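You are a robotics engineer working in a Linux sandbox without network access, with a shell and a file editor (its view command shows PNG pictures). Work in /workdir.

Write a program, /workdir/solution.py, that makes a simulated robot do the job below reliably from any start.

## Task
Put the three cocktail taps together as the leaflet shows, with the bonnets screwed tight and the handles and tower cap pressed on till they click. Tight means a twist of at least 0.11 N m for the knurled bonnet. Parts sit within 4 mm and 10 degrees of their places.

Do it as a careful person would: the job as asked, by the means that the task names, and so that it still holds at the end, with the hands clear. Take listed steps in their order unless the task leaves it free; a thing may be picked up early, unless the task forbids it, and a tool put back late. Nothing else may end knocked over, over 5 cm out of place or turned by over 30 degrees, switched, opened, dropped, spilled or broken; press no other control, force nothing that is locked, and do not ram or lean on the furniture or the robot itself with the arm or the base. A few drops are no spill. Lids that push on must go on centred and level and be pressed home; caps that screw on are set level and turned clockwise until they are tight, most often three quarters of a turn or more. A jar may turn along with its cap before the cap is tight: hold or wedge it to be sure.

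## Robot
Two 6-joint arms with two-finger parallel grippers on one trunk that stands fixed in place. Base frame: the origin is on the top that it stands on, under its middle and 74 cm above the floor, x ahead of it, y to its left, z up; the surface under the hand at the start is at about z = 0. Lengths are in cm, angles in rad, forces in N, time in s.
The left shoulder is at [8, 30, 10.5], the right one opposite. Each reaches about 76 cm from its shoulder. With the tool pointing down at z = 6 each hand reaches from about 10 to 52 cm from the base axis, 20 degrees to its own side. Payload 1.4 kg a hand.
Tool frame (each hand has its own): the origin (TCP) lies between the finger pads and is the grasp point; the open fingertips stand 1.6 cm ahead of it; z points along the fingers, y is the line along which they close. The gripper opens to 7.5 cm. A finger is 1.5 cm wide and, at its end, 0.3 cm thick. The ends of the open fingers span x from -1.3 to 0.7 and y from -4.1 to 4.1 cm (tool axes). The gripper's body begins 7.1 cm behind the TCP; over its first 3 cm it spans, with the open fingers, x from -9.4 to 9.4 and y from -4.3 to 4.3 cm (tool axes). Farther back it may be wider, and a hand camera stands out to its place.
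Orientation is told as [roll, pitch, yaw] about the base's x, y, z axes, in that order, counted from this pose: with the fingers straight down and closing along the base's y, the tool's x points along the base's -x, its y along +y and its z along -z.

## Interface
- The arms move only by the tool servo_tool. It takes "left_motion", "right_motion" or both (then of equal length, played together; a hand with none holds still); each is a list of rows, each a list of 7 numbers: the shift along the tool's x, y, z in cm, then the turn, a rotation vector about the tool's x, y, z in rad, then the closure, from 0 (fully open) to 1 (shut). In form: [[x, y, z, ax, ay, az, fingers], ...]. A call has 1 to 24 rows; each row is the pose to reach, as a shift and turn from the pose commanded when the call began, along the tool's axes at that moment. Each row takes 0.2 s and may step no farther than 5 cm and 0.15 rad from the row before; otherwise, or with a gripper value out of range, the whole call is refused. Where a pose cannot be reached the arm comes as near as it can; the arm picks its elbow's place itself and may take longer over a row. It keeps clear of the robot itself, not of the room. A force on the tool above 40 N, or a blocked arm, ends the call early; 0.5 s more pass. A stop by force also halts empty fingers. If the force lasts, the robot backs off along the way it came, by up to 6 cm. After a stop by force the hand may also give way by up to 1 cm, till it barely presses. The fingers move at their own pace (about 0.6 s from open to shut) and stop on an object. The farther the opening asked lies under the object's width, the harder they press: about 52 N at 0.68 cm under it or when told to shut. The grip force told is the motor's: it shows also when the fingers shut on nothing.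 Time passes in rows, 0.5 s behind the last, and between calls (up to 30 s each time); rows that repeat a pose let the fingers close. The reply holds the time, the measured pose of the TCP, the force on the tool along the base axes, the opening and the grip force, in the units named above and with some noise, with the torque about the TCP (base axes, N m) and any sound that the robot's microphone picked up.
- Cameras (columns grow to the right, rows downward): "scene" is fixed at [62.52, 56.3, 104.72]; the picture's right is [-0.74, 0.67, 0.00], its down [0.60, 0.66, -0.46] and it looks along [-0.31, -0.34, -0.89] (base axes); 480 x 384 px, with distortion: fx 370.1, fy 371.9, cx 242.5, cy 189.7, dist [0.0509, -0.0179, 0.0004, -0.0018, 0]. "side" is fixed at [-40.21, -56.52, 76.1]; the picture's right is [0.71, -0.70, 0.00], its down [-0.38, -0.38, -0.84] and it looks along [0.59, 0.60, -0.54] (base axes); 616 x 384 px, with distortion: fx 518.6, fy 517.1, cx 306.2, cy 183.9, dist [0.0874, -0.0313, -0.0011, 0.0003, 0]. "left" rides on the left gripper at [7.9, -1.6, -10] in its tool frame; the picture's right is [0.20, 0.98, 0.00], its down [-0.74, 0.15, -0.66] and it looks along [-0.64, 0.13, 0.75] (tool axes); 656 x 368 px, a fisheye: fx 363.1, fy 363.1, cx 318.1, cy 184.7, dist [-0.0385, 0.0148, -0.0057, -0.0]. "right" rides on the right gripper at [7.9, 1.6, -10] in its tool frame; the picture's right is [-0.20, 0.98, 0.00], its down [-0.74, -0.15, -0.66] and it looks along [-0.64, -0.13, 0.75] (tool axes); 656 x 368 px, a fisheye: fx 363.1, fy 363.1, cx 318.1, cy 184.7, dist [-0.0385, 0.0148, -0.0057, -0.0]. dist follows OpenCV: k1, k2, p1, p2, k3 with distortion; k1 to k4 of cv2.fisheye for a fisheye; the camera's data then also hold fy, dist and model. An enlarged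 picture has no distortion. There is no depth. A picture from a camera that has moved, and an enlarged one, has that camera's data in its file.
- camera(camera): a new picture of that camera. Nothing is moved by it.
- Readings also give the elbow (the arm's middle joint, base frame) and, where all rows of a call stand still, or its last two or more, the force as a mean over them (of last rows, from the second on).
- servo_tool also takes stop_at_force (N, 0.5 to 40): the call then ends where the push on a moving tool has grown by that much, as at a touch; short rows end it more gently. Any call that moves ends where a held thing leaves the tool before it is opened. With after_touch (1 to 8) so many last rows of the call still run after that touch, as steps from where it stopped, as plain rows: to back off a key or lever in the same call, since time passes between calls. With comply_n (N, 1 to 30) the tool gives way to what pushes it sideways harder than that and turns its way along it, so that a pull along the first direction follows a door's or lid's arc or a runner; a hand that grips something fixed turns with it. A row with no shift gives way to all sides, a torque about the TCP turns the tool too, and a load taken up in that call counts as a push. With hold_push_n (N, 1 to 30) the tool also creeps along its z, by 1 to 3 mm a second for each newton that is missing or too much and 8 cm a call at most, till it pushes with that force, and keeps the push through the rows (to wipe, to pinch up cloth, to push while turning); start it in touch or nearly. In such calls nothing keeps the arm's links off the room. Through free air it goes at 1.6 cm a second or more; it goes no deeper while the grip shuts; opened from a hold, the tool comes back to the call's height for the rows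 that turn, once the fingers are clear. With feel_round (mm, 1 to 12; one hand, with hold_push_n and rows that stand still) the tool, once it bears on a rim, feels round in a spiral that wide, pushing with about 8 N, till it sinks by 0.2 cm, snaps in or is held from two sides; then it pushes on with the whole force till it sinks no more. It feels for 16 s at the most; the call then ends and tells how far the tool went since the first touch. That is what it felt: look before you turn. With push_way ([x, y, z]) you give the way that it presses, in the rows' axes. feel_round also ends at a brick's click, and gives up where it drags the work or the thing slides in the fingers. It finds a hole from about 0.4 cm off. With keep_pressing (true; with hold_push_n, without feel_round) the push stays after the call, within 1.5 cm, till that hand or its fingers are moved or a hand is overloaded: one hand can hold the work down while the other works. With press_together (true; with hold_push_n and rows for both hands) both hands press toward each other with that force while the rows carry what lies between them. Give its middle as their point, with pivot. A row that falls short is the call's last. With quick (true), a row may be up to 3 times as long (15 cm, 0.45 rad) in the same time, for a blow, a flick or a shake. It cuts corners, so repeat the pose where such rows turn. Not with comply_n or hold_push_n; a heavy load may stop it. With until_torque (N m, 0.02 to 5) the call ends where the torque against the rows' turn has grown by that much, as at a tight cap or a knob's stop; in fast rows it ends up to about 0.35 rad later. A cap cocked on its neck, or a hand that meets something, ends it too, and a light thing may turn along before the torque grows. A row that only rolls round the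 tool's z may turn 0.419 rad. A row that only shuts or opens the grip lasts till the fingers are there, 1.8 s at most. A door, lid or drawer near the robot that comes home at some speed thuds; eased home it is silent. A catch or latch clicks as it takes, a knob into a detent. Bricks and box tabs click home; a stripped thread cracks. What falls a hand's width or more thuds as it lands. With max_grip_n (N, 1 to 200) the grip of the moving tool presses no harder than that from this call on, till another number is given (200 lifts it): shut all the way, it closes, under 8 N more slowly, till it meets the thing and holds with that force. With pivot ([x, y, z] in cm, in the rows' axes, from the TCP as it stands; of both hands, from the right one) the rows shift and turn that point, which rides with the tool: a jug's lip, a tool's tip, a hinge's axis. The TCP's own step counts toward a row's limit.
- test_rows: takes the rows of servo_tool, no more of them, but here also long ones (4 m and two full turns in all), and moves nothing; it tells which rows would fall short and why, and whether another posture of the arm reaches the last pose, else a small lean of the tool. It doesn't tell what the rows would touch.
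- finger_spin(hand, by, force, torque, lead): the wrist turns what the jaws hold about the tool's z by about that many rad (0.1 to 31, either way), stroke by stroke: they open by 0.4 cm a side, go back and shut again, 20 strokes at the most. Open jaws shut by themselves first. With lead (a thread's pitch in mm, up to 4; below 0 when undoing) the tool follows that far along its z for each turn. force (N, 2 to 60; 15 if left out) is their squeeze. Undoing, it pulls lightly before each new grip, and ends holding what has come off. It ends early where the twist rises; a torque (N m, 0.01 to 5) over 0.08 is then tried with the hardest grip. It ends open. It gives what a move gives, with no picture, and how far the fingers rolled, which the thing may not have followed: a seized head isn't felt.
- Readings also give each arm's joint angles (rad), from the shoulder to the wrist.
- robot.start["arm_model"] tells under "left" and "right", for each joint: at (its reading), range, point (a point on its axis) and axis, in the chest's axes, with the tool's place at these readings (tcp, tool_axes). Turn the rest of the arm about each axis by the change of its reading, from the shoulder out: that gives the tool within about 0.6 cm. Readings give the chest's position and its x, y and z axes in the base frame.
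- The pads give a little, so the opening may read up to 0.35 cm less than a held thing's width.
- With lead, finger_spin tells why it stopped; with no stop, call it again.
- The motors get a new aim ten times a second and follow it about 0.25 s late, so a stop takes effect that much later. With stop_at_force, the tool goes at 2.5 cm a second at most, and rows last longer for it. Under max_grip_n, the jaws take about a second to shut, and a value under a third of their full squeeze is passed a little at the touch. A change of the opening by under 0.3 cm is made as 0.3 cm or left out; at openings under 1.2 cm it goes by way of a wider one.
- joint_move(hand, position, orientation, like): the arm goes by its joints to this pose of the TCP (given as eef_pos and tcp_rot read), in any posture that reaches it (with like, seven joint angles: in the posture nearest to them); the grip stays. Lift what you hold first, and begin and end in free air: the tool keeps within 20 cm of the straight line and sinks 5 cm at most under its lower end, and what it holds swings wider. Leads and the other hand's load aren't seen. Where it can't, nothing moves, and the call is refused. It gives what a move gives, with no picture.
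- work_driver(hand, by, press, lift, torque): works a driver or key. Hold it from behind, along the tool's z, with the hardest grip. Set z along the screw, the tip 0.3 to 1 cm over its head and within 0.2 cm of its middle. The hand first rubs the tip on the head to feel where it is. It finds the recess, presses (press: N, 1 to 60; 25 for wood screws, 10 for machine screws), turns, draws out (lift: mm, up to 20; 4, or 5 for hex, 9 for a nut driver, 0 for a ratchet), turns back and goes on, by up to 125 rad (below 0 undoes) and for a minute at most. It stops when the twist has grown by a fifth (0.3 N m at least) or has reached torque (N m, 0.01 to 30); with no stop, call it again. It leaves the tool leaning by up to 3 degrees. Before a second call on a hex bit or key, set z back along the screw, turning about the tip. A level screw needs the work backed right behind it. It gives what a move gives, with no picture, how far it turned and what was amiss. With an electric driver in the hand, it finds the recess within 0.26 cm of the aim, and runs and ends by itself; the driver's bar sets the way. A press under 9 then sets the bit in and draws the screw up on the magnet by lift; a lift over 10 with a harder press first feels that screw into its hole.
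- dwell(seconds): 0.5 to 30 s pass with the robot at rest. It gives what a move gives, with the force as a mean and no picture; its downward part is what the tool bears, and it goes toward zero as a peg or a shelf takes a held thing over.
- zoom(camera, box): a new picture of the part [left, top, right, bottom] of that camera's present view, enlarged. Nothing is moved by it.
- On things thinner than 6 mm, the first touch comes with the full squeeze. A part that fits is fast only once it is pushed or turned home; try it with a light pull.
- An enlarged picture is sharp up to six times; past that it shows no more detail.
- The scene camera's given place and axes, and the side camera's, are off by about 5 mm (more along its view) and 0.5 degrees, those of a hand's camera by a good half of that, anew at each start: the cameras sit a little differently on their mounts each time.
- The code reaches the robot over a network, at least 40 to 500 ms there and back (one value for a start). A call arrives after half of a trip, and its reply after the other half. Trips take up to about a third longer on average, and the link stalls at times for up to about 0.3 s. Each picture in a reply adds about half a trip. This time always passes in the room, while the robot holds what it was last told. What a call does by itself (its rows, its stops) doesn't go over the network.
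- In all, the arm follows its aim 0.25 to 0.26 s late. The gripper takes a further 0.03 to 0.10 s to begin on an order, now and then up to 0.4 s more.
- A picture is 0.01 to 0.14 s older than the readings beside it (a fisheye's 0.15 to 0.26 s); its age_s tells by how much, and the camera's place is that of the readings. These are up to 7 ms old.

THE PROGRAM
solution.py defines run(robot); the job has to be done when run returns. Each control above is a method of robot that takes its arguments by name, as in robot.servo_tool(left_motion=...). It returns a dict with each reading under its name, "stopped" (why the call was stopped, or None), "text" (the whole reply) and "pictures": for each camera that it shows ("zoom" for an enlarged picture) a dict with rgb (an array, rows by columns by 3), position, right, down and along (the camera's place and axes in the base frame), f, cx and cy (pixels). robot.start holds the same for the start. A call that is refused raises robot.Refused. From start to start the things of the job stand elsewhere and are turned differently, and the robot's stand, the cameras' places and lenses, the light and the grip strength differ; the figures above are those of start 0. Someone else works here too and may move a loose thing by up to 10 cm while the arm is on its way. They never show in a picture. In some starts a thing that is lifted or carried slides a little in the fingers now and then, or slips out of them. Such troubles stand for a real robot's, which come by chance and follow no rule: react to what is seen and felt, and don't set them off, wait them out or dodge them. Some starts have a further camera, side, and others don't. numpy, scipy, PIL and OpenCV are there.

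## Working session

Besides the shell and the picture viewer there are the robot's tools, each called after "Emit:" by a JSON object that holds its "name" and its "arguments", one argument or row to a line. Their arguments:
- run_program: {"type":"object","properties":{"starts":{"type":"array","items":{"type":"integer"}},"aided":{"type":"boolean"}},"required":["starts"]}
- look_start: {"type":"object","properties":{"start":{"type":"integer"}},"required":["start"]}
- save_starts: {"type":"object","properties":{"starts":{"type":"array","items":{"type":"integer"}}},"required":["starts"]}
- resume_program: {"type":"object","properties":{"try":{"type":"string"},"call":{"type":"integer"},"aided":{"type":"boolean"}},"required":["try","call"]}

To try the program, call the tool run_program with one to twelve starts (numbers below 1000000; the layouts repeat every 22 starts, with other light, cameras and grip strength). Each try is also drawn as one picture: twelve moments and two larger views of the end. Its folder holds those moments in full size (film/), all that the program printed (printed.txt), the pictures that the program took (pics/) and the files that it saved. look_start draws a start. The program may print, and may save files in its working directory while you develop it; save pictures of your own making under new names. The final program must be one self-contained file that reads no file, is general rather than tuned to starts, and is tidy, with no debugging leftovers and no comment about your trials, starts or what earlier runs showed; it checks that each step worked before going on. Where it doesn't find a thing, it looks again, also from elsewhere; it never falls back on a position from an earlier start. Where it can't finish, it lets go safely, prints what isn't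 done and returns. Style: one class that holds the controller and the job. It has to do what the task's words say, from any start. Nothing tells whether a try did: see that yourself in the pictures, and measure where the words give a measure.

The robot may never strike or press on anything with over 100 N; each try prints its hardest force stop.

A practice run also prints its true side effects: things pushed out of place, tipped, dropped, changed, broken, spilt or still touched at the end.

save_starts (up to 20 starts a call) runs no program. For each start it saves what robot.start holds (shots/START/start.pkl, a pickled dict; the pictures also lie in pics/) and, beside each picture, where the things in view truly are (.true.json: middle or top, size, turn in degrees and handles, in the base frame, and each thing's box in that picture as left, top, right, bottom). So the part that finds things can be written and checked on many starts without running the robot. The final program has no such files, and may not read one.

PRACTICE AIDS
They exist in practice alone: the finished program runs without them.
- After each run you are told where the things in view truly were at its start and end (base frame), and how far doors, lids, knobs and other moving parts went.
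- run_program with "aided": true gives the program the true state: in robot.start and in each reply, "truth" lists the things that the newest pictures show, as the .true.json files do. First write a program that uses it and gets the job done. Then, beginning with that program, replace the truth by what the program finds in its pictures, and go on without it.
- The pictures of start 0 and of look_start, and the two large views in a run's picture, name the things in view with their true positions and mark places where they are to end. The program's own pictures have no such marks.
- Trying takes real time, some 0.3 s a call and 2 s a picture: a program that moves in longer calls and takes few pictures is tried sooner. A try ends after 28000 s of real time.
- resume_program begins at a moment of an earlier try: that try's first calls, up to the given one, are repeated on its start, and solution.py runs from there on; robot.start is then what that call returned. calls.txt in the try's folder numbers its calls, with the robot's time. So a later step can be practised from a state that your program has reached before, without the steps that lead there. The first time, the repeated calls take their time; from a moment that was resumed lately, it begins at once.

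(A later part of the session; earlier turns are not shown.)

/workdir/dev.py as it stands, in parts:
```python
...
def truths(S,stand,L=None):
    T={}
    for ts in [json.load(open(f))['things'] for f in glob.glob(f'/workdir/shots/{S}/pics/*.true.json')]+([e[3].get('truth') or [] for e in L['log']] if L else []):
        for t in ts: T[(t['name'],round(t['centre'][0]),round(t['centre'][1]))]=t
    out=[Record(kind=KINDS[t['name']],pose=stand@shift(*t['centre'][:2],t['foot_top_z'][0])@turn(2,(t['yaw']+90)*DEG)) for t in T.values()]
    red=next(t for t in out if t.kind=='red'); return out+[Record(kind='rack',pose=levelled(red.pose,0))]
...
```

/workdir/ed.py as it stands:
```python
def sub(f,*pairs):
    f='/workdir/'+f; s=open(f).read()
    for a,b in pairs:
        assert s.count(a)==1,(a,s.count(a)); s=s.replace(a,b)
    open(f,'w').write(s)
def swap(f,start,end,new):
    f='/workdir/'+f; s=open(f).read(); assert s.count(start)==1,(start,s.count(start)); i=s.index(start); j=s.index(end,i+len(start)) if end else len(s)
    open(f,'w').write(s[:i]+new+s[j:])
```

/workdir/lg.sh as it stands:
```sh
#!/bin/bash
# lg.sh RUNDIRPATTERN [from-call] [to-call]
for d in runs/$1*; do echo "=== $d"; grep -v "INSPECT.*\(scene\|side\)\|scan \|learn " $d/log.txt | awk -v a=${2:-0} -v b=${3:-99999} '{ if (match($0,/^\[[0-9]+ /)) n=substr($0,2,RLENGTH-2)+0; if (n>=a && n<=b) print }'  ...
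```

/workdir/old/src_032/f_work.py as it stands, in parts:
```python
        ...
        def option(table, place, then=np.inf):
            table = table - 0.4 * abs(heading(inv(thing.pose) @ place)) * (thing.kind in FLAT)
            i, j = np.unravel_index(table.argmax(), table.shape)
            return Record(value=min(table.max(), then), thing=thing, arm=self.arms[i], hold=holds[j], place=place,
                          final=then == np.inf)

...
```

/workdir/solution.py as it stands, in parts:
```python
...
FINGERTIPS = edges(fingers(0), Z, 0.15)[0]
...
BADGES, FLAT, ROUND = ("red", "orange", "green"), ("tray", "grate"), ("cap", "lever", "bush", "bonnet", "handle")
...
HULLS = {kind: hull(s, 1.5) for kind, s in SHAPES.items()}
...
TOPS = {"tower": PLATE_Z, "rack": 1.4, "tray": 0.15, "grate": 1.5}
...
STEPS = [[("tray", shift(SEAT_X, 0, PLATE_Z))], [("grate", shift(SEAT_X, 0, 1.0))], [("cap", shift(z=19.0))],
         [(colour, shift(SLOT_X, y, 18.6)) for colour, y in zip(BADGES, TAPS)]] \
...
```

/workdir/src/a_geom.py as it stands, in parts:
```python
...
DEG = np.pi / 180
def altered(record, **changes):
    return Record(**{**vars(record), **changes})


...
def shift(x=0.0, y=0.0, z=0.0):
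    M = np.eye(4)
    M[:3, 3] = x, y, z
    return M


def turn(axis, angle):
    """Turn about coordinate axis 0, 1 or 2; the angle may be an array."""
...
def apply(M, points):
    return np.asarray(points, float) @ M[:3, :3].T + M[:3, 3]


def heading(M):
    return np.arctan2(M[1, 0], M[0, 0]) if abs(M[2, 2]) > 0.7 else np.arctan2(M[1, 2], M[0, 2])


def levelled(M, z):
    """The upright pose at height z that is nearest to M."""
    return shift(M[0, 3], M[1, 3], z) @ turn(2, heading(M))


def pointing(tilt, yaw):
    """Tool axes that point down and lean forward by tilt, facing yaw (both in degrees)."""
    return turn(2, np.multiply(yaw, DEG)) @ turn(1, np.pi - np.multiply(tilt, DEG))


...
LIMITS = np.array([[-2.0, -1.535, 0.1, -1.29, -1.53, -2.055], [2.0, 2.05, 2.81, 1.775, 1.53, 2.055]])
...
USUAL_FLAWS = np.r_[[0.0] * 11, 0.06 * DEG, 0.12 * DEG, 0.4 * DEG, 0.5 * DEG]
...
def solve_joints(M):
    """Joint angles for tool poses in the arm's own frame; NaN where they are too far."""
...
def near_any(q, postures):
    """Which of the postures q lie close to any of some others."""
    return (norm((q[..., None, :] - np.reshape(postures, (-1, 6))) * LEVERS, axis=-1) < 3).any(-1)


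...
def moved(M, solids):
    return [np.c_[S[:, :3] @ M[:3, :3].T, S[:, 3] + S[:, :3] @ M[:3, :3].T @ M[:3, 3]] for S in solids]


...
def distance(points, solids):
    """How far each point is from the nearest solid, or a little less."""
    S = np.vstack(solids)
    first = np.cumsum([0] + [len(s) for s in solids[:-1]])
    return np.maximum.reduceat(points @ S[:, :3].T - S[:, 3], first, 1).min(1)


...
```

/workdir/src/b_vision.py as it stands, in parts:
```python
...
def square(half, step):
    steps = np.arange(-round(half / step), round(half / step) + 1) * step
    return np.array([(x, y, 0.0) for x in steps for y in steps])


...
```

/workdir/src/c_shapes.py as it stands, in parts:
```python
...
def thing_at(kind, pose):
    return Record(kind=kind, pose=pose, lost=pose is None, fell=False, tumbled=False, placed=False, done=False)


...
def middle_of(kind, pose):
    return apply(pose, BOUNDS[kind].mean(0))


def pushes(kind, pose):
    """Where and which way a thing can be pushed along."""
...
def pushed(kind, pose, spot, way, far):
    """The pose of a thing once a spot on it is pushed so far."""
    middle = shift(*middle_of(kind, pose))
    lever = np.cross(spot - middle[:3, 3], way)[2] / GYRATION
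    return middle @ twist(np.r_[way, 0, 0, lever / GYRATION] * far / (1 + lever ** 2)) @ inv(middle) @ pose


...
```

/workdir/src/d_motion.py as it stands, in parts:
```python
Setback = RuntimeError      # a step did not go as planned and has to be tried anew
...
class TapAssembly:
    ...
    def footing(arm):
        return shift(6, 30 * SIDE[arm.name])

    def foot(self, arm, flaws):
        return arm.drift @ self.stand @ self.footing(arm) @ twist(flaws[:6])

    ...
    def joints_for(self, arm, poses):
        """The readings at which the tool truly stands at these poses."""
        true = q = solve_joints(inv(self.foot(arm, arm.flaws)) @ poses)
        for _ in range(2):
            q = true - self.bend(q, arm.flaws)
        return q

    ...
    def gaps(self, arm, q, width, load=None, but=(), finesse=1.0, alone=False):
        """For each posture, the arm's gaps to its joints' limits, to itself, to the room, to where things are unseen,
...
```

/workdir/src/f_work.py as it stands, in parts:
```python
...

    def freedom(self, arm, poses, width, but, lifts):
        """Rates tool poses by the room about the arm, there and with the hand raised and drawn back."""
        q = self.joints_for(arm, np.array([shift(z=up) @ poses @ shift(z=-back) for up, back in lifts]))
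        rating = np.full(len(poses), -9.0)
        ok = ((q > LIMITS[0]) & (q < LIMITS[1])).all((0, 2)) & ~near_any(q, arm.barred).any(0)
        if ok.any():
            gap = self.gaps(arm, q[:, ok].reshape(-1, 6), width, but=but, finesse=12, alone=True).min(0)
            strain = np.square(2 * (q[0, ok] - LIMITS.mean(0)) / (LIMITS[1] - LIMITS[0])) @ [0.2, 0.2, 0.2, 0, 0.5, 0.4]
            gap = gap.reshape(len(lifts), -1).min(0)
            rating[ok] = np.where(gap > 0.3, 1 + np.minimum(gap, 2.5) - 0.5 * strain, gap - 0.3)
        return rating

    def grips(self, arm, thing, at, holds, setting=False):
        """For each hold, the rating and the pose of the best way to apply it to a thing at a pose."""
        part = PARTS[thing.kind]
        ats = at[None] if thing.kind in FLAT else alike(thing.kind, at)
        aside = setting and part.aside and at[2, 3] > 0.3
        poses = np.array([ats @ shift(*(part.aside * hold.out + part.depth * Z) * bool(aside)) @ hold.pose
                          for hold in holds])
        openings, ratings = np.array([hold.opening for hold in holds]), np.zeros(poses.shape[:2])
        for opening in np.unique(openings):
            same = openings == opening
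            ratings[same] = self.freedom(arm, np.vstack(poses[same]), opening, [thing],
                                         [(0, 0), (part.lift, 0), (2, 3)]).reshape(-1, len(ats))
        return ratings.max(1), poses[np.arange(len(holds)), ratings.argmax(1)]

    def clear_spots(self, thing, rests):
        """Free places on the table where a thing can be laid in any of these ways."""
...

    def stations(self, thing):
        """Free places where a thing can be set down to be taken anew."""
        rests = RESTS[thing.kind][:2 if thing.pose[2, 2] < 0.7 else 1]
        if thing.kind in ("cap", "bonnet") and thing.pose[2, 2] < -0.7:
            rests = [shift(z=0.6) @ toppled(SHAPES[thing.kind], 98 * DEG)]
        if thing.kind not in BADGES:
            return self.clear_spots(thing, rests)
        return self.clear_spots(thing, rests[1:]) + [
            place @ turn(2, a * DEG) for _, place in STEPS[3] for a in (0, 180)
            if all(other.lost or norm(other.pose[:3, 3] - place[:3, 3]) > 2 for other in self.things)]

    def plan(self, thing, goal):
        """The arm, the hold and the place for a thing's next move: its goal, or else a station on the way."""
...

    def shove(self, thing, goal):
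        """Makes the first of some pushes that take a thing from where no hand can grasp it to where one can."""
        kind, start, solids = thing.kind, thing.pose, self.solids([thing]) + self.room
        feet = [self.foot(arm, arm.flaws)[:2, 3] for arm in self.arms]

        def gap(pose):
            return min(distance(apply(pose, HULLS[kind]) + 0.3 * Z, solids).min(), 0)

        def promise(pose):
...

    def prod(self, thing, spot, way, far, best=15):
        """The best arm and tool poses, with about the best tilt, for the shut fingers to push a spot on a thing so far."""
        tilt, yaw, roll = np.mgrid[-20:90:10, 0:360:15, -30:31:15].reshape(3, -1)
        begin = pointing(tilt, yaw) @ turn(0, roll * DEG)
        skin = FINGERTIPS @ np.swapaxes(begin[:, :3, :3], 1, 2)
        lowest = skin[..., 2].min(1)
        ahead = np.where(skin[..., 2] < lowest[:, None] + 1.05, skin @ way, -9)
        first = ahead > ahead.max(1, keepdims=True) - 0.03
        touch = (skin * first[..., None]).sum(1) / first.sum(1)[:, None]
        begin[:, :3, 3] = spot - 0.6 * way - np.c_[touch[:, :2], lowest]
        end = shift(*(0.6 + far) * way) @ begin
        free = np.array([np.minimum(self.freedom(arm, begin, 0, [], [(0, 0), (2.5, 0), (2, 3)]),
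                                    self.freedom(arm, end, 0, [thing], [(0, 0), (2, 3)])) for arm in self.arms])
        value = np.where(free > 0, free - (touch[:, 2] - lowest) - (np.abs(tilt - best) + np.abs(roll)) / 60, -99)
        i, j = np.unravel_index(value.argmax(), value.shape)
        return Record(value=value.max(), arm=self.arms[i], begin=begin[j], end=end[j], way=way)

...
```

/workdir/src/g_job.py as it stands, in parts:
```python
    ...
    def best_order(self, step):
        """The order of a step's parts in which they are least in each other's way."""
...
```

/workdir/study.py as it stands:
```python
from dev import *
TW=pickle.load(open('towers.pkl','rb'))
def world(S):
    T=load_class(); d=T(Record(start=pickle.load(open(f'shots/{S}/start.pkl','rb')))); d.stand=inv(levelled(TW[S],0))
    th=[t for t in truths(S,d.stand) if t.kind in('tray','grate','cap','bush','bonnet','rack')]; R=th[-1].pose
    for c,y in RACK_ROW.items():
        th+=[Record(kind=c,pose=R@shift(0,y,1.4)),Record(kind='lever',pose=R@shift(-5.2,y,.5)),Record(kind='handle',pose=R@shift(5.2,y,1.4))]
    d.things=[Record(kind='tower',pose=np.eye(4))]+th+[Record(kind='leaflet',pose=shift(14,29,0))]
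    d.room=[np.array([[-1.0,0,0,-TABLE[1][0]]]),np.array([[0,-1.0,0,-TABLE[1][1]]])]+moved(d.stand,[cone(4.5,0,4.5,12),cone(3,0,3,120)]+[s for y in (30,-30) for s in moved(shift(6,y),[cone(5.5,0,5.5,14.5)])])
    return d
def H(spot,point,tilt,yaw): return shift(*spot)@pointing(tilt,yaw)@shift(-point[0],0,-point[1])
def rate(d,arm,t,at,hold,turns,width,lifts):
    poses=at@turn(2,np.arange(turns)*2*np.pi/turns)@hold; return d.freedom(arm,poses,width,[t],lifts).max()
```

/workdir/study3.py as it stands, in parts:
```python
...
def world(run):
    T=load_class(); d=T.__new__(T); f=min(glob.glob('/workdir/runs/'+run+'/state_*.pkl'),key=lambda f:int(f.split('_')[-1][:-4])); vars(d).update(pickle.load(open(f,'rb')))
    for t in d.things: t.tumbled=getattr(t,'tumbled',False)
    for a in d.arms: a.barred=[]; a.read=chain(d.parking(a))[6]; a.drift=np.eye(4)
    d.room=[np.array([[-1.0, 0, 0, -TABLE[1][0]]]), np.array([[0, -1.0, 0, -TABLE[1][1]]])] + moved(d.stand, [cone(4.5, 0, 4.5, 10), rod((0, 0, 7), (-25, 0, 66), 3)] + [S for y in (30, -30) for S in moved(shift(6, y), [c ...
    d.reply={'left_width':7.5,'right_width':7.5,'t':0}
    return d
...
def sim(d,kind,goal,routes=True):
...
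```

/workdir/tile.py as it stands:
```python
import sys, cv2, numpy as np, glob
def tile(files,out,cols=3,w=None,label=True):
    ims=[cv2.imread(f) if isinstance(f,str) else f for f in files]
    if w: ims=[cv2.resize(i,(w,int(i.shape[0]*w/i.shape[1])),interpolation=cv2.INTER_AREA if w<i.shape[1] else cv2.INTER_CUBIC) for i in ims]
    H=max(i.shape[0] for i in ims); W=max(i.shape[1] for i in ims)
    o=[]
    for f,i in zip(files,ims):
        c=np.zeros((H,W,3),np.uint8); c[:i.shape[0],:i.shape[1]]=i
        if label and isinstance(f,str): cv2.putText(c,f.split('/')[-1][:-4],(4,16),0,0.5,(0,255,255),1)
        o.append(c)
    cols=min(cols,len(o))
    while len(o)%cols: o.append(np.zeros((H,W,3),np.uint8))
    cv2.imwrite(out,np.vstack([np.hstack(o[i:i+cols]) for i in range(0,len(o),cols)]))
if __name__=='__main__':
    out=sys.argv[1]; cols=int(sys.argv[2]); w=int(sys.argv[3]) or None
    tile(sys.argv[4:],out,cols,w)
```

Emit:
{"name": "run_program", "arguments": {
  "starts": [100,103]
}}

```text
start 100: the program ran to its end; ended at 1970 s after 875 calls; force stops 0; side effects: none; picture: runs/041_start100/film.png
truly, at the start (base frame, cm): drip tray middle [23.4, 39.4, 1.1], turned -103.0 degrees; drip grate middle [38.3, 37.6, 1.6], turned -93.0 degrees; negroni badge middle [48.0, -17.8, 4.7], turned -107.0 degrees; valve lever middle [45.1, -9.6, 2.8], turned -107.0 degrees; nylon bush middle [23.1, -8.8, 0.5], turned -95.0 degrees; spritz badge middle [46.0, -24.5, 4.7], turned -107.0 degrees; valve lever middle [43.0, -16.3, 2.8], turned -107.0 degrees; nylon bush middle [29.6, -10.3, 0.5], turned -78.0 degrees; mojito badge middle [50.1, -11.1, 4.7], turned -107.0 degrees; valve lever middle [41.0, -23.0, 2.8], turned -107.0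 degrees; nylon bush middle [23.5, -27.6, 0.5], turned -115.0 degrees; tower cap middle [47.3, 34.5, 1.5], turned -89.0 degrees; knurled bonnet middle [16.4, -5.3, 1.1], turned -83.0 degrees; tap handle middle [55.0, -12.7, 5.5], turned -107.0 degrees; knurled bonnet middle [15.5, -22.5, 1.1], turned -77.0 degrees; tap handle middle [53.0, -19.4, 5.5], turned -107.0 degrees
truly, at the end (base frame, cm): drip tray middle [27.4, 10.6, 1.7], turned 90.0 degrees; drip grate middle [27.4, 10.6, 2.6], turned -90.0 degrees; negroni badge middle [34.5, 18.3, 21.9], turned -92.0 degrees; valve lever middle [29.3, 10.5, 20.1], turned -60.0 degrees; nylon bush middle [29.4, 10.5, 19.9], turned -43.0 degrees; spritz badge middle [34.5, 10.5, 21.9], turned -91.0 degrees; valve lever middle [29.3, 18.3, 20.1], turned -121.0 degrees; nylon bush middle [29.3, 18.3, 19.9], turned -31.0 degrees; mojito badge middle [34.5, 2.7, 21.9], turned -89.0 degrees; valve lever middle [29.3, 2.7, 20.1], turned -68.0 degrees; tower cap middle [39.3, 10.5, 20.5], turned -129.0 degrees; knurled bonnet middle [29.3, 18.3, 19.7], turned -40.0 degrees; tap handle middle [29.3, 2.7, 25.0], turned -80.0 degrees; knurled bonnet middle [29.3, 2.7, 19.7], turned -7.0 degrees; tap handle middle [29.3, 10.5, 25.0], turned -60.0 degrees; knurled bonnet middle [29.3, 10.5, 19.7], turned 61.0 degrees
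Setback: something is in the left hand's way
All parts are mounted.

start 103: the program ran to its end; ended at 1922 s after 899 calls; force stops 0; side effects: none; picture: runs/041_start103/film.png
truly, at the start (base frame, cm): drip tray middle [21.7, 40.7, 1.1], turned -91.0 degrees; drip grate middle [36.5, 40.4, 1.6], turned -102.0 degrees; negroni badge middle [46.2, -18.5, 4.7], turned -106.0 degrees; valve lever middle [43.1, -10.3, 2.8], turned -106.0 degrees; nylon bush middle [18.7, -8.4, 0.5], turned -91.0 degrees; spritz badge middle [44.3, -25.2, 4.7], turned -106.0 degrees; valve lever middle [41.2, -17.1, 2.8], turned -106.0 degrees; nylon bush middle [18.9, -15.0, 0.5], turned -58.0 degrees; mojito badge middle [48.1, -11.8, 4.7], turned -106.0 degrees; valve lever middle [39.3, -23.8, 2.8], turned -106.0 degrees; nylon bush middle [28.9, -24.8, 0.5], turned -69.0 degrees; tower cap middle [48.3, 32.7, 1.5], turned -80.0 degrees; knurled bonnet middle [10.7, -8.7, 1.1], turned -116.0 degrees; tap handle middle [53.1, -13.2, 5.5], turned -106.0 degrees; knurled bonnet middle [32.7, -14.4, 1.1], turned -103.0 degrees; tap handle middle [51.2, -19.9, 5.5], turned -106.0 degrees
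truly, at the end (base frame, cm): drip tray middle [27.4, 10.5, 1.7], turned 90.0 degrees; drip grate middle [27.6, 10.6, 2.6], turned -90.0 degrees; negroni badge middle [34.5, 18.3, 21.9], turned -90.0 degrees; valve lever middle [29.3, 10.5, 20.1], turned -67.0 degrees; nylon bush middle [29.3, 18.3, 19.9], turned 16.0 degrees; spritz badge middle [34.5, 10.5, 21.9], turned -92.0 degrees; valve lever middle [29.3, 18.3, 20.1], turned -78.0 degrees; nylon bush middle [29.3, 2.7, 19.9], turned -46.0 degrees; mojito badge middle [34.6, 2.7, 21.9], turned -91.0 degrees; valve lever middle [29.3, 2.7, 20.1], turned -58.0 degrees; nylon bush middle [29.3, 10.6, 19.9], turned -21.0 degrees; tower cap middle [39.3, 10.5, 20.5], turned -110.0 degrees; knurled bonnet middle [29.3, 2.7, 19.7], turned -56.0 degrees; tap handle middle [29.3, 2.7, 25.0], turned -72.0 degrees; knurled bonnet middle [29.3, 18.3, 19.7], turned 26.0 degrees; tap handle middle [29.3, 10.5, 25.0], turned -61.0 degrees
All parts are mounted.
```

```bash
cd /workdir && cp solution.py old/solution_041.py && ls runs/041_start100 runs/041_start100/film | head -40
```

```text
runs/041_start100:
calls.txt
film
film.png
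pics
printed.txt
solution.py

runs/041_start100/film:
00_0s.png
01_49s.png
02_108s.png
03_175s.png
04_293s.png
05_459s.png
06_721s.png
07_891s.png
08_1106s.png
09_1367s.png
10_1681s.png
11_1970s.png
```

View /workdir/runs/041_start100/film.png

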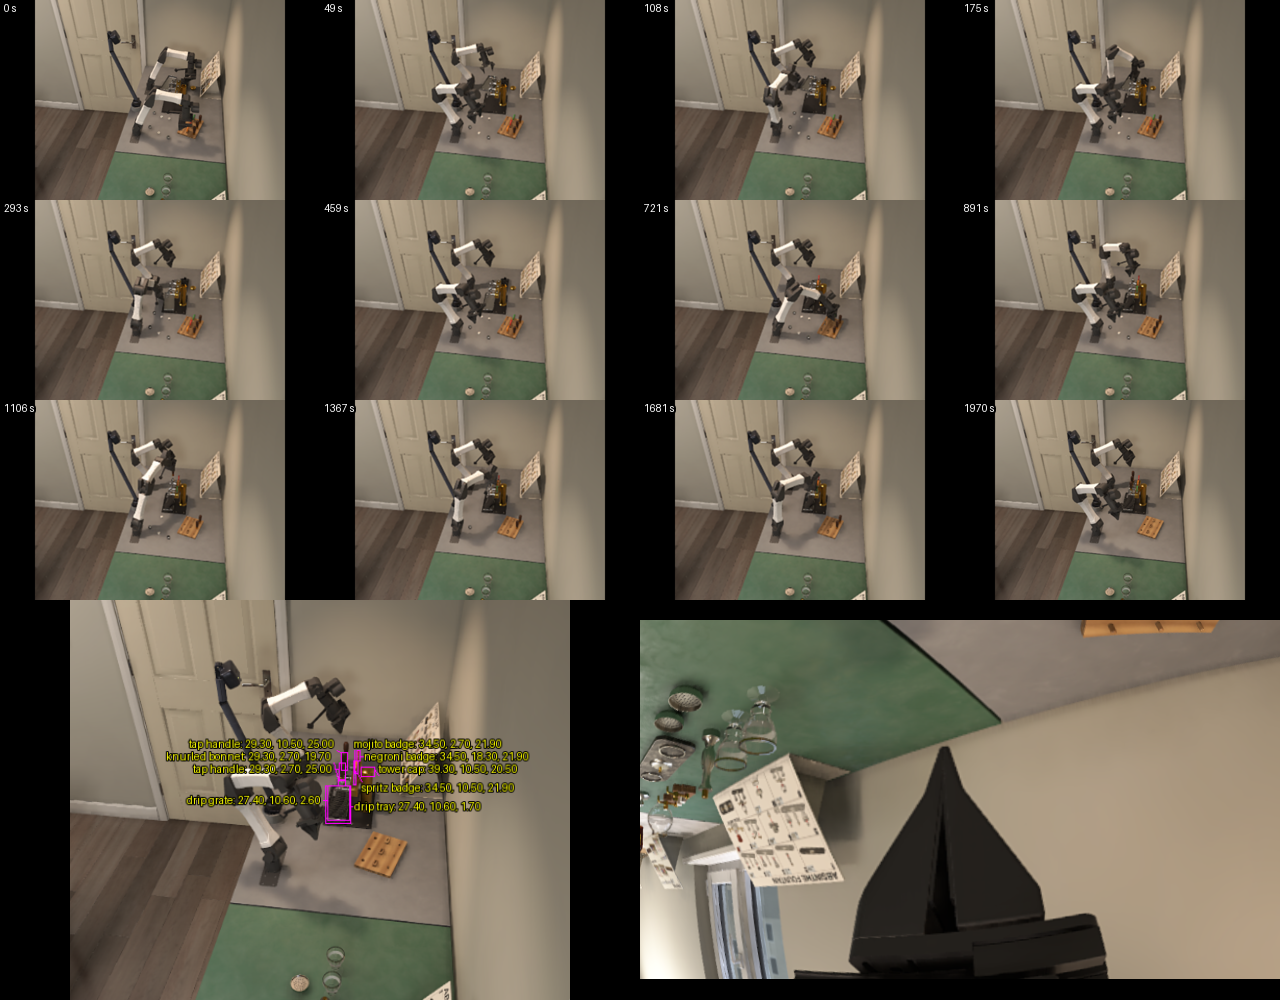

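```bash
cd /workdir && python3 - <<'E'
import cv2
from tile import tile
ims=[cv2.resize(cv2.imread(f'shots/{S}/pics/000_{c}.png'),None,fx=1.3,fy=1.3) for S in (9,16) for c in ('scene','side')]
tile(ims,'view/a.png',2)
E
```

```text
(no output)
```

View /workdir/view/a.png

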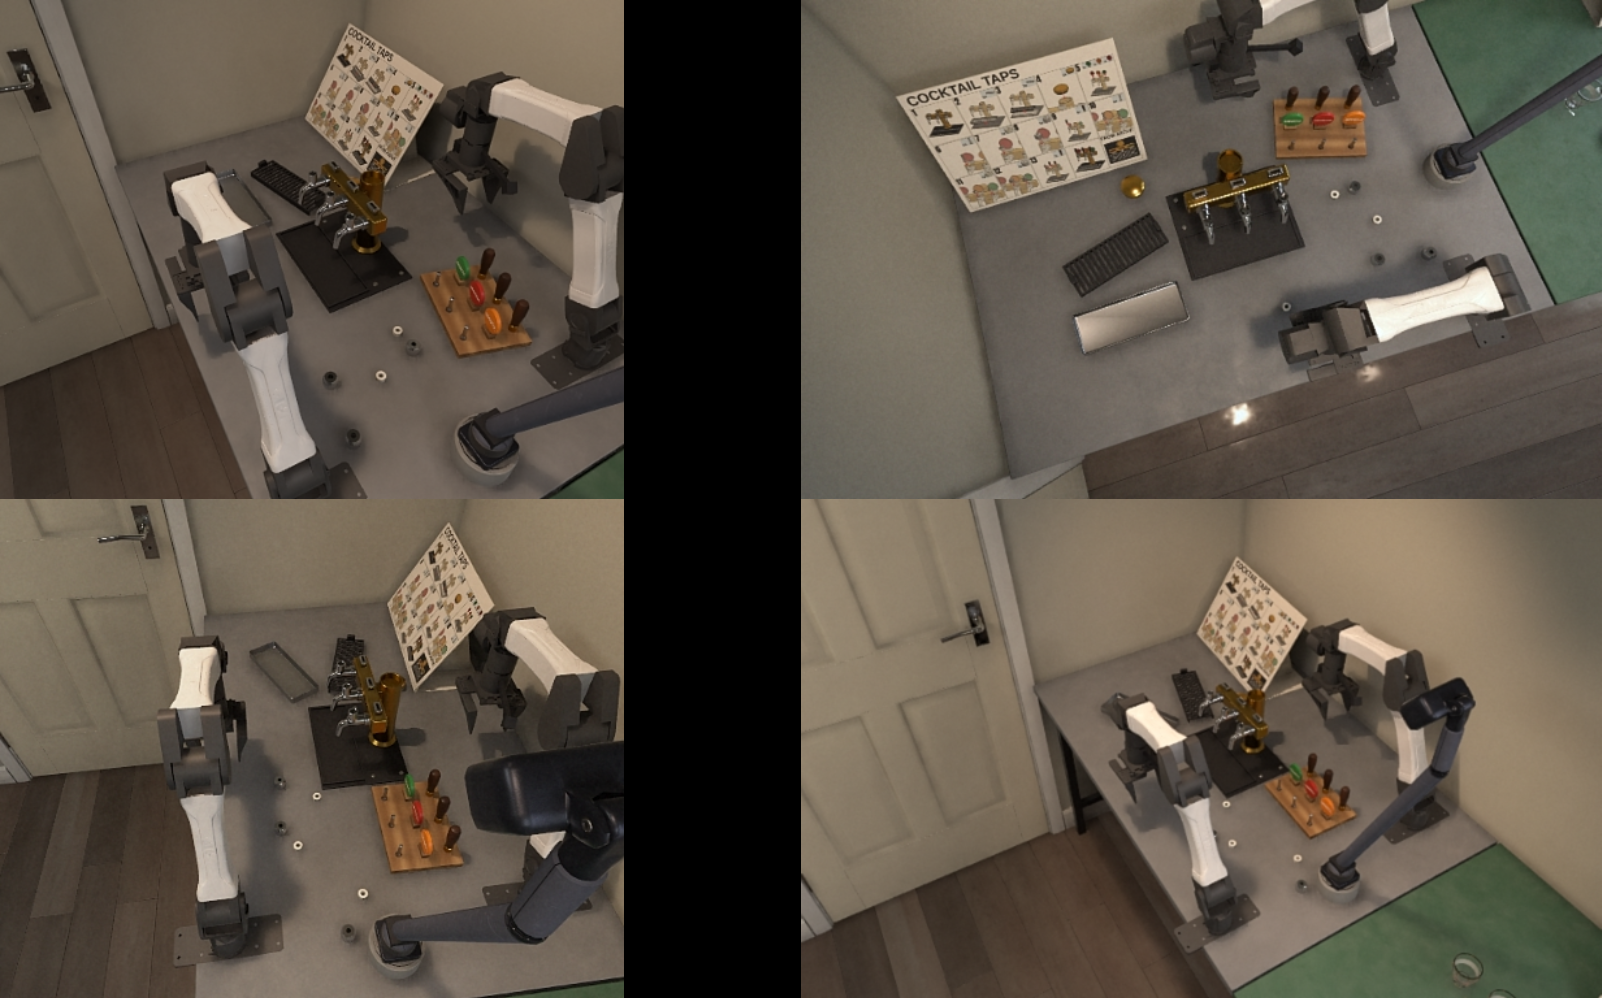

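```bash
cd /workdir && ls -d runs/*start9 runs/*start16 runs/*start31 runs/*start53 2>/dev/null; for r in runs/*start9 runs/*start16 runs/*start31 runs/*start53; do ls $r/state_* 2>/dev/null | tr '\n' ' '; done; echo; cat study2.py | head -40
```

```text
runs/005_start16
runs/005_start9
runs/019_start9
runs/021_start9
runs/035_start53
runs/019_start9/state_12.pkl runs/021_start9/state_54.pkl runs/035_start53/state_49.pkl 
from study import *
SEAT={'lever':17.8,'bush':19.4,'bonnet':18.6,'handle':20.9}
for k,v in dict(lever=1.6,bush=3.0,bonnet=3.8,handle=1.5,cap=.95).items(): PARTS[k].depth=v
def options(kind):
    if kind in BADGES: return [('F%d'%t,H((0,0,3.8),(0,1.5),t,y),2.6) for t in range(15,65,5) for y in (90,-90)]+[('R%d'%t,H((0,0,4.0),(-.1,1.0),t,y),6.3) for t in range(15,65,5) for y in (0,180)]
    return [('%d'%round(np.arccos(-h[2,2])/DEG),h,PARTS[kind].opening) for c,h in PARTS[kind].holds]
def plan(d,t,goal):
    p=PARTS[t.kind]; best=(-9,'NONE'); takes={}; puts={}
    for arm in d.arms:
        for name,h,w in options(t.kind):
            a=rate(d,arm,t,t.pose,h,p.turns,w,[(0,0),(3,3),(p.rise,0)]); b=rate(d,arm,t,goal,h,p.turns,w,[(0,0),(p.depth+1.5,0),(1,3)])
            if min(a,b)>0: best=max(best,(round(min(a,b),1),arm.name[0]+name))
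            takes[arm.name[0]]=max(takes.get(arm.name[0],-9),round(float(a),1)); puts[arm.name[0]]=max(puts.get(arm.name[0],-9),round(float(b),1))
    return best,takes,puts
if __name__=='__main__':
  for S in range(20):
    d=world(S); row=[]
    for t in d.things:
        if t.kind in('tray','grate'): t.pose=shift(SEAT_X,0,.7)
    steps=[('cap',shift(0,0,19))]+[(c,shift(SLOT_X,y,18.7)) for c,y in (('green',-7.8),('red',7.8),('orange',0))]
    steps+=[(k,shift(NECK_X,7.8,SEAT[k])) for k in SEAT]+[(k,shift(NECK_X,y,SEAT[k])) for k in SEAT for y in (0,-7.8)]
    for kind,goal in steps:
        c=[(plan(d,t,goal),t) for t in d.things if t.kind==kind and t.pose[2,3]<10]
        if not c: row.append('?'); continue
        (best,takes,puts),t=max(c,key=lambda x:x[0][0]); t.pose=goal
        row.append(kind[:3]+':'+(f'{best[1]}({best[0]})' if best[0]>0 else f'NONE[t{takes["l"]},{takes["r"]} p{puts["l"]},{puts["r"]}]'))
    print(S,*row,flush=True)
```

```bash
cd /workdir && cat > st5.py <<'E'
from study3 import *
def truthworld(S,run='035_start53'):
    """the state of a side layout, with things from the truth of start S"""
    d=world(run); d.doubts=[]
    return d
if __name__=='__main__':
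    d=world('035_start53'); print(inv(d.stand)[:3,3],heading(inv(d.stand))/DEG)
    for t in d.things: print(t.kind,t.lost,None if t.pose is None else (t.pose[:3,3].round(1),round(heading(t.pose)/DEG),apply(inv(d.stand),t.pose[:3,3]).round(1)))
    for a in d.arms: print(a.name,a.flaws.round(3),d.foot(a,a.flaws)[:3,3])
E
OMP_NUM_THREADS=1 python3 st5.py; W=170 ./lg.sh 035_start53 | tail -25; OMP_NUM_THREADS=1 timeout 500 python3 study3.py 035_start53
```

```text
[51.729 -8.493  0.   ] -90.27417105877228
tower False (array([0., 0., 0.]), 0, array([51.7, -8.5,  0. ]))
leaflet False (array([14. , 36.7,  0. ]), 3, array([ 88.4, -22.7,   0. ]))
rack False (array([  9.4, -26.4,   0. ]), -16, array([ 25.3, -17.7,   0. ]))
grate False (array([-6.6, 28.1,  0. ]), 17, array([79.9, -2.1,  0. ]))
tray False (array([-21.4,  28.6,   0. ]), 2, array([80.5, 12.8,  0. ]))
cap False (array([ 7.6, 20.1,  0. ]), 0, array([ 71.8, -16.2,   0. ]))
bush False (array([ -7.5, -24.2,   0. ]), 0, array([27.6, -0.9,  0. ]))
bonnet False (array([ -7.2, -29. ,   0. ]), 0, array([22.8, -1.1,  0. ]))
bush False (array([-28.9,  -4.8,   0. ]), 0, array([47.1, 20.5,  0. ]))
bush False (array([-16. , -31.2,   0. ]), 0, array([20.6,  7.7,  0. ]))
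bonnet False (array([-26.7, -39.1,   0. ]), 0, array([12.8, 18.4,  0. ]))
bonnet False (array([-24.9, -27.8,   0. ]), 0, array([24.1, 16.5,  0. ]))
green False (array([ 11.3, -19.7,   1.4]), -16, array([ 32. , -19.7,   1.4]))
handle False (array([ 16.3, -21.1,   1.4]), -16, array([ 30.6, -24.7,   1.4]))
lever False (array([  6.2, -18.3,   0.5]), -16, array([ 33.4, -14.6,   0.5]))
red False (array([  9.4, -26.4,   1.4]), -16, array([ 25.3, -17.7,   1.4]))
handle False (array([ 14.4, -27.8,   1.4]), -16, array([ 23.9, -22.7,   1.4]))
lever False (array([  4.4, -25. ,   0.5]), -16, array([ 26.7, -12.7,   0.5]))
orange False (array([  7.5, -33.2,   1.4]), -16, array([ 18.5, -15.8,   1.4]))
handle False (array([ 12.5, -34.5,   1.4]), -16, array([ 17.1, -20.8,   1.4]))
lever False (array([  2.5, -31.8,   0.5]), -16, array([ 20. , -10.8,   0.5]))
left [ 2.304  0.774 -0.171 -0.001 -0.016 -0.02   0.017 -0.012  0.042 -0.054  0.034  0.     0.002  0.004  0.017] [-39.059 -43.612  -0.171]
right [ 0.426  0.941  0.366  0.003 -0.009  0.004  0.018 -0.005 -0.029  0.04   0.06   0.     0.002  0.005  0.016] [ 20.782 -45.203   0.366]
=== runs/035_start53
[49 94s] checkpoint ready 232
035_start53 58 tra:NONE gra:NONE cap:r50(1.3),p3.0 red:l55R>(-0.1),l85R(1.1) ora:l60(2.1) gre:l55R(3.1) lev:l55(1.9) bus:NONE bon:NONE,sl7 han:l65(2.9),p3.4 lev:l45(3.2) lev:l35(3.5) bus:l45(2.5) bus:l35(3.5) bon:l45(2.4),sl8 bon:r45(2.1),sl13 han:l55(3.2),p3.4 han:l45(3.5),p3.4
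```

```bash
cd /workdir && cat > st5.py <<'E'
from study3 import *
def truthworld(S,tower=(50.5,-9.3,-90)):
    d=world('035_start53'); d.doubts=[]; old=d.stand; d.stand=inv(shift(*tower[:2])@turn(2,tower[2]*DEG))
    d.room=d.room[:2]+moved(d.stand@inv(old),d.room[2:]); d.sounds=[]
    for a in d.arms: a.flaws=USUAL_FLAWS; a.sights=[]
    T=truths(S,d.stand); rack=T[-1].pose
    if rack[0,0]<0: rack=rack@turn(2,np.pi)
    d.things=d.things[:2]+[thing_at('rack',rack)]
    for t in T[:-1]:
        if t.kind in BADGES: d.things+=[thing_at(k,shift(*t.pose[:2,3],1.4)@turn(2,heading(rack))@shift(x,0,z)) for k,x,z in ((t.kind,0,0),('handle',5.2,0),('lever',-5.2,-.9))]
        elif t.kind not in('handle','lever'): d.things.append(thing_at(t.kind,levelled(t.pose,0)))
    if sum(t.kind=='bonnet' for t in d.things)<3: d.things.append(thing_at('bonnet',d.stand@shift(12,17.6)))
    return d
def shoves(d,kind,goal):
    t=next(t for t in d.things if t.kind==kind and not t.done); B=inv(d.stand)
    def push(thing,p):
        tip=apply(B@p.begin,1.5*Z); print('   push',p.arm.name,'tip',tip.round(1),'r %.1f'%norm(tip[:2]-d.footing(p.arm)[:2,3]),'z',(B@p.begin)[:3,2].round(2),'way',(B[:3,:3]@(p.end-p.begin)[:3,3]).round(1),'v %.1f'%p.value,'q',d.joints_for(p.arm,p.begin).round(2),end=' ')
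    d.push=push
    for n in range(9):
        t0=time.time(); m=d.plan(t,goal)
        if m.value>-9: return True
        try: d.shove(t,goal)
        except dev.Setback as e: print('  ',e,round(time.time()-t0)); t.lost=t.fell=False; return False
        t.lost=t.fell=False; print('->',(B@t.pose)[:2,3].round(1),round(heading(B@t.pose)/DEG)+90,round(time.time()-t0),flush=True)
if __name__=='__main__':
    d=truthworld(int(sys.argv[1])); N=int(sys.argv[2])
    for step in STEPS[:N]:
        for kind,goal in (d.best_order(step) if len(step)>1 else step):
            if kind in FLAT+('cap',): shoves(d,kind,goal)
            print(sim(d,kind,goal),flush=True)
E
(OMP_NUM_THREADS=1 timeout 550 python3 st5.py 9 8 > a.txt 2>&1 &); OMP_NUM_THREADS=1 timeout 550 python3 st5.py 16 8 > b.txt 2>&1; sleep 5; cat a.txt b.txt
```

```text
   push left tip [69.6 14.9  1.6] r 65.3 z [ 0.66 -0.05 -0.75] way [-0.1  3.6  0. ] v 1.9 q [-0.21  1.07  0.47  0.85 -0.09 -0.82] -> [79.  13.1] -10 4
   push left tip [69.6 14.9  1.6] r 65.3 z [ 0.66 -0.05 -0.75] way [-6.5  1.1  0. ] v 1.7 q [-0.21  1.08  0.46  0.85 -0.09 -0.82] -> [73.  14.2] -10 3
tra:l40x(0.2)
   no arm can carry the grate to its place 2
gra:NONE
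cap:r50(1.3),p3.1
red:l55R>(-0.8),l90R(0.4)
ora:l65(1.3)
gre:l55R(3.1)
lev:l55(1.9)
bus:NONE
bon:NONE,sl7
han:l65(2.9),p3.4
   push left tip [70.3 11.9  1.7] r 66.8 z [ 0.71 -0.23 -0.66] way [-2.9  5.9  0. ] v 1.2 q [-0.31  1.04  0.59  0.63  0.01  0.54] -> [77.7 15.3] 2 4
   push left tip [67.9 15.1  1.6] r 63.6 z [ 0.62 -0.26 -0.74] way [-6.6 -0.3  0. ] v 1.7 q [-0.19  1.03  0.54  0.82  0.14 -0.14] -> [71.7 15.1] 2 4
tra:l40x(0.2)
   no arm can carry the grate to its place 1
gra:NONE
cap:r45(2.7),p3.1
red:l55R>(-0.8),l90R(0.4)
ora:l60(1.8)
gre:l55R(3.1)
lev:l55(1.9)
bus:NONE
bon:NONE,sl7
han:l65(2.8),p3.4
```

```bash
cd /workdir && cat > q1.py <<'E'
from st5 import *
for S in (9,16):
    d=truthworld(S); B=inv(d.stand)
    for t in d.things:
        if t.kind=='tray': t.pose=STEPS[0][0][1]
    g=next(t for t in d.things if t.kind=='grate')
    if (B@g.pose)[0,1]>0: g.pose=g.pose@turn(2,np.pi)
    for name,p in dict(tab=(0,11,2.1),behind=(0,10.4,2.1),c1=(4.05,11.5,.5),c2=(-4.05,11.5,.5)).items():
        P=apply(B@g.pose,p); print(S,name,P.round(1),[round(norm(P[:2]-d.footing(a)[:2,3]),1) for a in d.arms])
d.things=d.things[:1]
arm=d.arms[0]
tilt,yaw,roll=np.mgrid[30:91:5,-20:21:10,-120:121:15].reshape(3,-1)
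for z in (.3,1,2.1,2.6):
  for r in np.arange(78,60,-.5):
    P=pointing(tilt,yaw)@turn(2,roll*DEG)
    skin=FINGERTIPS@np.swapaxes(P[:,:3,:3],1,2); low=skin[np.arange(len(P)),skin[...,2].argmin(1)]
    P[:,:3,3]=np.array([6+r,30,z])-low
    f=d.freedom(arm,d.stand@P,0,[],[(0,0),(2.5,0),(2,3)]); f0=d.freedom(arm,d.stand@P,0,[],[(0,0)])
    if f.max()>0: i=f.argmax(); print(z,r,f[i].round(2),tilt[i],yaw[i],roll[i],d.joints_for(arm,d.stand@P[i]).round(2),(f>0).sum()); 
    if f.max()>1.5: break
E
OMP_NUM_THREADS=1 python3 q1.py
```

```text
9 tab [67.9 -6.   2.1] [np.float64(71.6), np.float64(66.4)]
9 behind [68.5 -5.8  2.1] [np.float64(72.0), np.float64(67.0)]
9 c1 [66.2 -2.3  0.5] [np.float64(68.3), np.float64(66.3)]
9 c2 [ 68.6 -10.    0.5] [np.float64(74.3), np.float64(65.7)]
16 tab [68.5 -2.4  2.1] [np.float64(70.4), np.float64(68.4)]
16 behind [69.1 -2.5  2.1] [np.float64(71.0), np.float64(68.8)]
16 c1 [69.2  1.7  0.5] [np.float64(69.2), np.float64(70.7)]
16 c2 [66.9 -6.1  0.5] [np.float64(70.8), np.float64(65.4)]
0.3 75.5 1.25 65 -10 75 [-0.03  1.31  0.41  0.26  0.13  1.37] 4
0.3 75.0 1.8 65 10 -60 [ 0.02  1.3   0.39  0.29 -0.14 -1.11] 12
1 77.0 1.14 70 -10 75 [-0.03  1.39  0.31  0.19  0.14  1.36] 4
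1 76.5 1.52 65 -10 90 [-0.03  1.36  0.32  0.29  0.13  1.63] 8
2.1 77.5 1.43 70 -20 90 [0.02 1.39 0.3  0.21 0.35 1.7 ] 4
2.1 77.0 2.04 75 10 -60 [ 0.02  1.34  0.39  0.06 -0.15 -1.09] 6
2.6 77.5 1.12 70 -20 90 [0.02 1.38 0.3  0.23 0.35 1.7 ] 2
2.6 77.0 2.54 75 10 -60 [ 0.02  1.33  0.39  0.07 -0.15 -1.09] 10
```

```bash
cd /workdir && cat > e1.py <<'E'
from ed import sub, swap
swap('src/f_work.py','    def freedom(','    def grips(','''    def freedom(self, arm, poses, width, but, lifts):
        """Rates tool poses by the room about the arm, there and with the hand raised and drawn back."""
        rating, roughly = np.full(len(poses), -9.0), solve_joints(inv(self.foot(arm, arm.flaws)) @ poses)
        near = np.flatnonzero(((roughly > LIMITS[0] - 0.3) & (roughly < LIMITS[1] + 0.3)).all(1))
        q = self.joints_for(arm, np.array([shift(z=up) @ poses[near] @ shift(z=-back) for up, back in lifts]))
        ok = ((q > LIMITS[0]) & (q < LIMITS[1])).all((0, 2)) & ~near_any(q, arm.barred).any(0)
        if ok.any():
            gap = self.gaps(arm, q[:, ok].reshape(-1, 6), width, but=but, finesse=12, alone=True).min(0)
            strain = np.square(2 * (q[0, ok] - LIMITS.mean(0)) / (LIMITS[1] - LIMITS[0])) @ [0.2, 0.2, 0.2, 0, 0.5, 0.4]
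            gap = gap.reshape(len(lifts), -1).min(0)
            rating[near[ok]] = np.where(gap > 0.3, 1 + np.minimum(gap, 2.5) - 0.5 * strain, gap - 0.3)
        return rating

''')
swap('src/f_work.py','    def shove(','    def prod(','''    def pushed_on(self, thing, ways, tried, count=12):
        """The most promising new poses to which one more push takes a thing from the ends of some ways of pushes."""
        kind, solids = thing.kind, self.solids([thing]) + self.room
        feet = [self.foot(arm, arm.flaws)[:2, 3] for arm in self.arms]

        def gap(pose):
            return min(distance(apply(pose, HULLS[kind]) + 0.3 * Z, solids).min(), 0)

        def promise(pose):
            headroom = distance(middle_of(kind, pose) + np.outer((3, 7, 11), Z), solids).clip(0, 7).mean()
            return headroom - max(abs(cdist(apply(pose, HULLS[kind])[:, :2], feet).min() - 35), 10)

        options, further = [], []
        for way, far in product(ways, (3, 6, 9) if kind in FLAT else (3, 6)):
            for spot, toward in pushes(kind, way.pose):
                passed = [pushed(kind, way.pose, spot, toward, k) for k in np.arange(1.5, far + 1, 1.5)]
                if min(map(gap, passed)) > gap(way.pose) - 0.1:
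                    options.append((promise(passed[-1]), passed[-1], way, (spot, toward, far)))
        for _, pose, way, push in sorted(options, key=lambda option: -option[0]):
            key, thing.pose = tuple((pose[:2] * [5, 5, 5, 0.5]).round().ravel()), way.pose
            if len(further) < count and key not in tried and (prod := self.prod(thing, *push)).value > -9:
                tried.add(key)
                further.append(Record(pose=pose, first=way.first or altered(prod, after=pose)))
        return further

    def shove(self, thing, goal):
        """Makes the first of some pushes that take a thing from where no hand can grasp it to where one can."""
        start, tried = thing.pose, set()
        ways, best = [Record(pose=start, first=None)], Record(value=-99)
        for _ in range(9):
            ways = self.pushed_on(thing, ways, tried)
            for way in ways:
                thing.pose = way.pose
                way.value = self.plan(thing, goal).value
            best = max([best, *ways], key=lambda way: way.value)
            if best.value > -9:
                break
        thing.pose = start
        if best.value > -9:
            self.push(thing, best.first)
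            thing.pose = best.first.after
        thing.lost = thing.fell = True
        if best.value < -9:
            raise Setback("no arm can carry the %s to its place" % thing.kind)

''')
sub('src/f_work.py',('np.mgrid[-20:90:10, 0:360:15, -30:31:15]','np.mgrid[-20:90:10, 0:360:15, -60:61:15]'),
('''        if thing.kind not in BADGES:
            return self.clear_spots(thing, rests)
''','''        if thing.kind not in BADGES:
            return self.clear_spots(thing, rests) + self.raised_spots(thing)
'''),
('''    def stations(''','''    def raised_spots(self, thing):
        """Free places on the rack for a small upright thing. There a hand can take it from a flatter angle."""
        if thing.kind not in ("bush", "bonnet") or thing.pose[2, 2] < 0.7:
            return []
        places = [rack.pose @ shift(x, y, TOPS["rack"]) for rack in self.things if rack.kind == "rack"
                  for x, y in product((-5.5, -2.8, 2.8, 5.5), (-8.5, -3.5, 3.5, 8.5))]
        return [place for place in places
                if distance(apply(place, HULLS[thing.kind]) + 0.6 * Z, self.solids([thing])).min() > 0.5]

    def stations('''))
E
python3 e1.py; (OMP_NUM_THREADS=1 timeout 570 python3 st5.py 9 8 > a.txt 2>&1 &); OMP_NUM_THREADS=1 timeout 570 python3 st5.py 16 8 > b.txt 2>&1; sleep 5; cat a.txt b.txt
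```

```text
   push left tip [75.7 15.1  1.7] r 71.2 z [ 0.84  0.04 -0.54] way [-0.1  3.6  0. ] v -0.2 q [-0.22  1.15  0.49  0.48 -0.23 -0.85] -> [78.9 14.5] -7 17
   push left tip [69.4 15.7  1.6] r 65.0 z [ 0.66 -0.05 -0.75] way [-9.5  1.2  0. ] v 1.7 q [-0.2   1.05  0.51  0.83 -0.08 -0.81] -> [70.  15.6] -7 5
tra:l30x(0.5)
   push left tip [75.6 14.   1.3] r 71.4 z [ 0.67 -0.25 -0.7 ] way [-4.2  8.6  0. ] v -1.0 q [-0.27  1.21  0.38  0.72  0.06  1.87] -> [75.4 20.1] -1 7
tra:l40x(0.2)
   no arm can carry the grate to its place 6
gra:NONE
cap:r45(2.7),p3.1
red:l55R>(-0.8),l90R(0.4)
ora:l60(1.8)
gre:l55R(3.1)
lev:l55(1.9)
bus:NONE
bon:NONE,sl7
han:l65(2.8),p3.4
```

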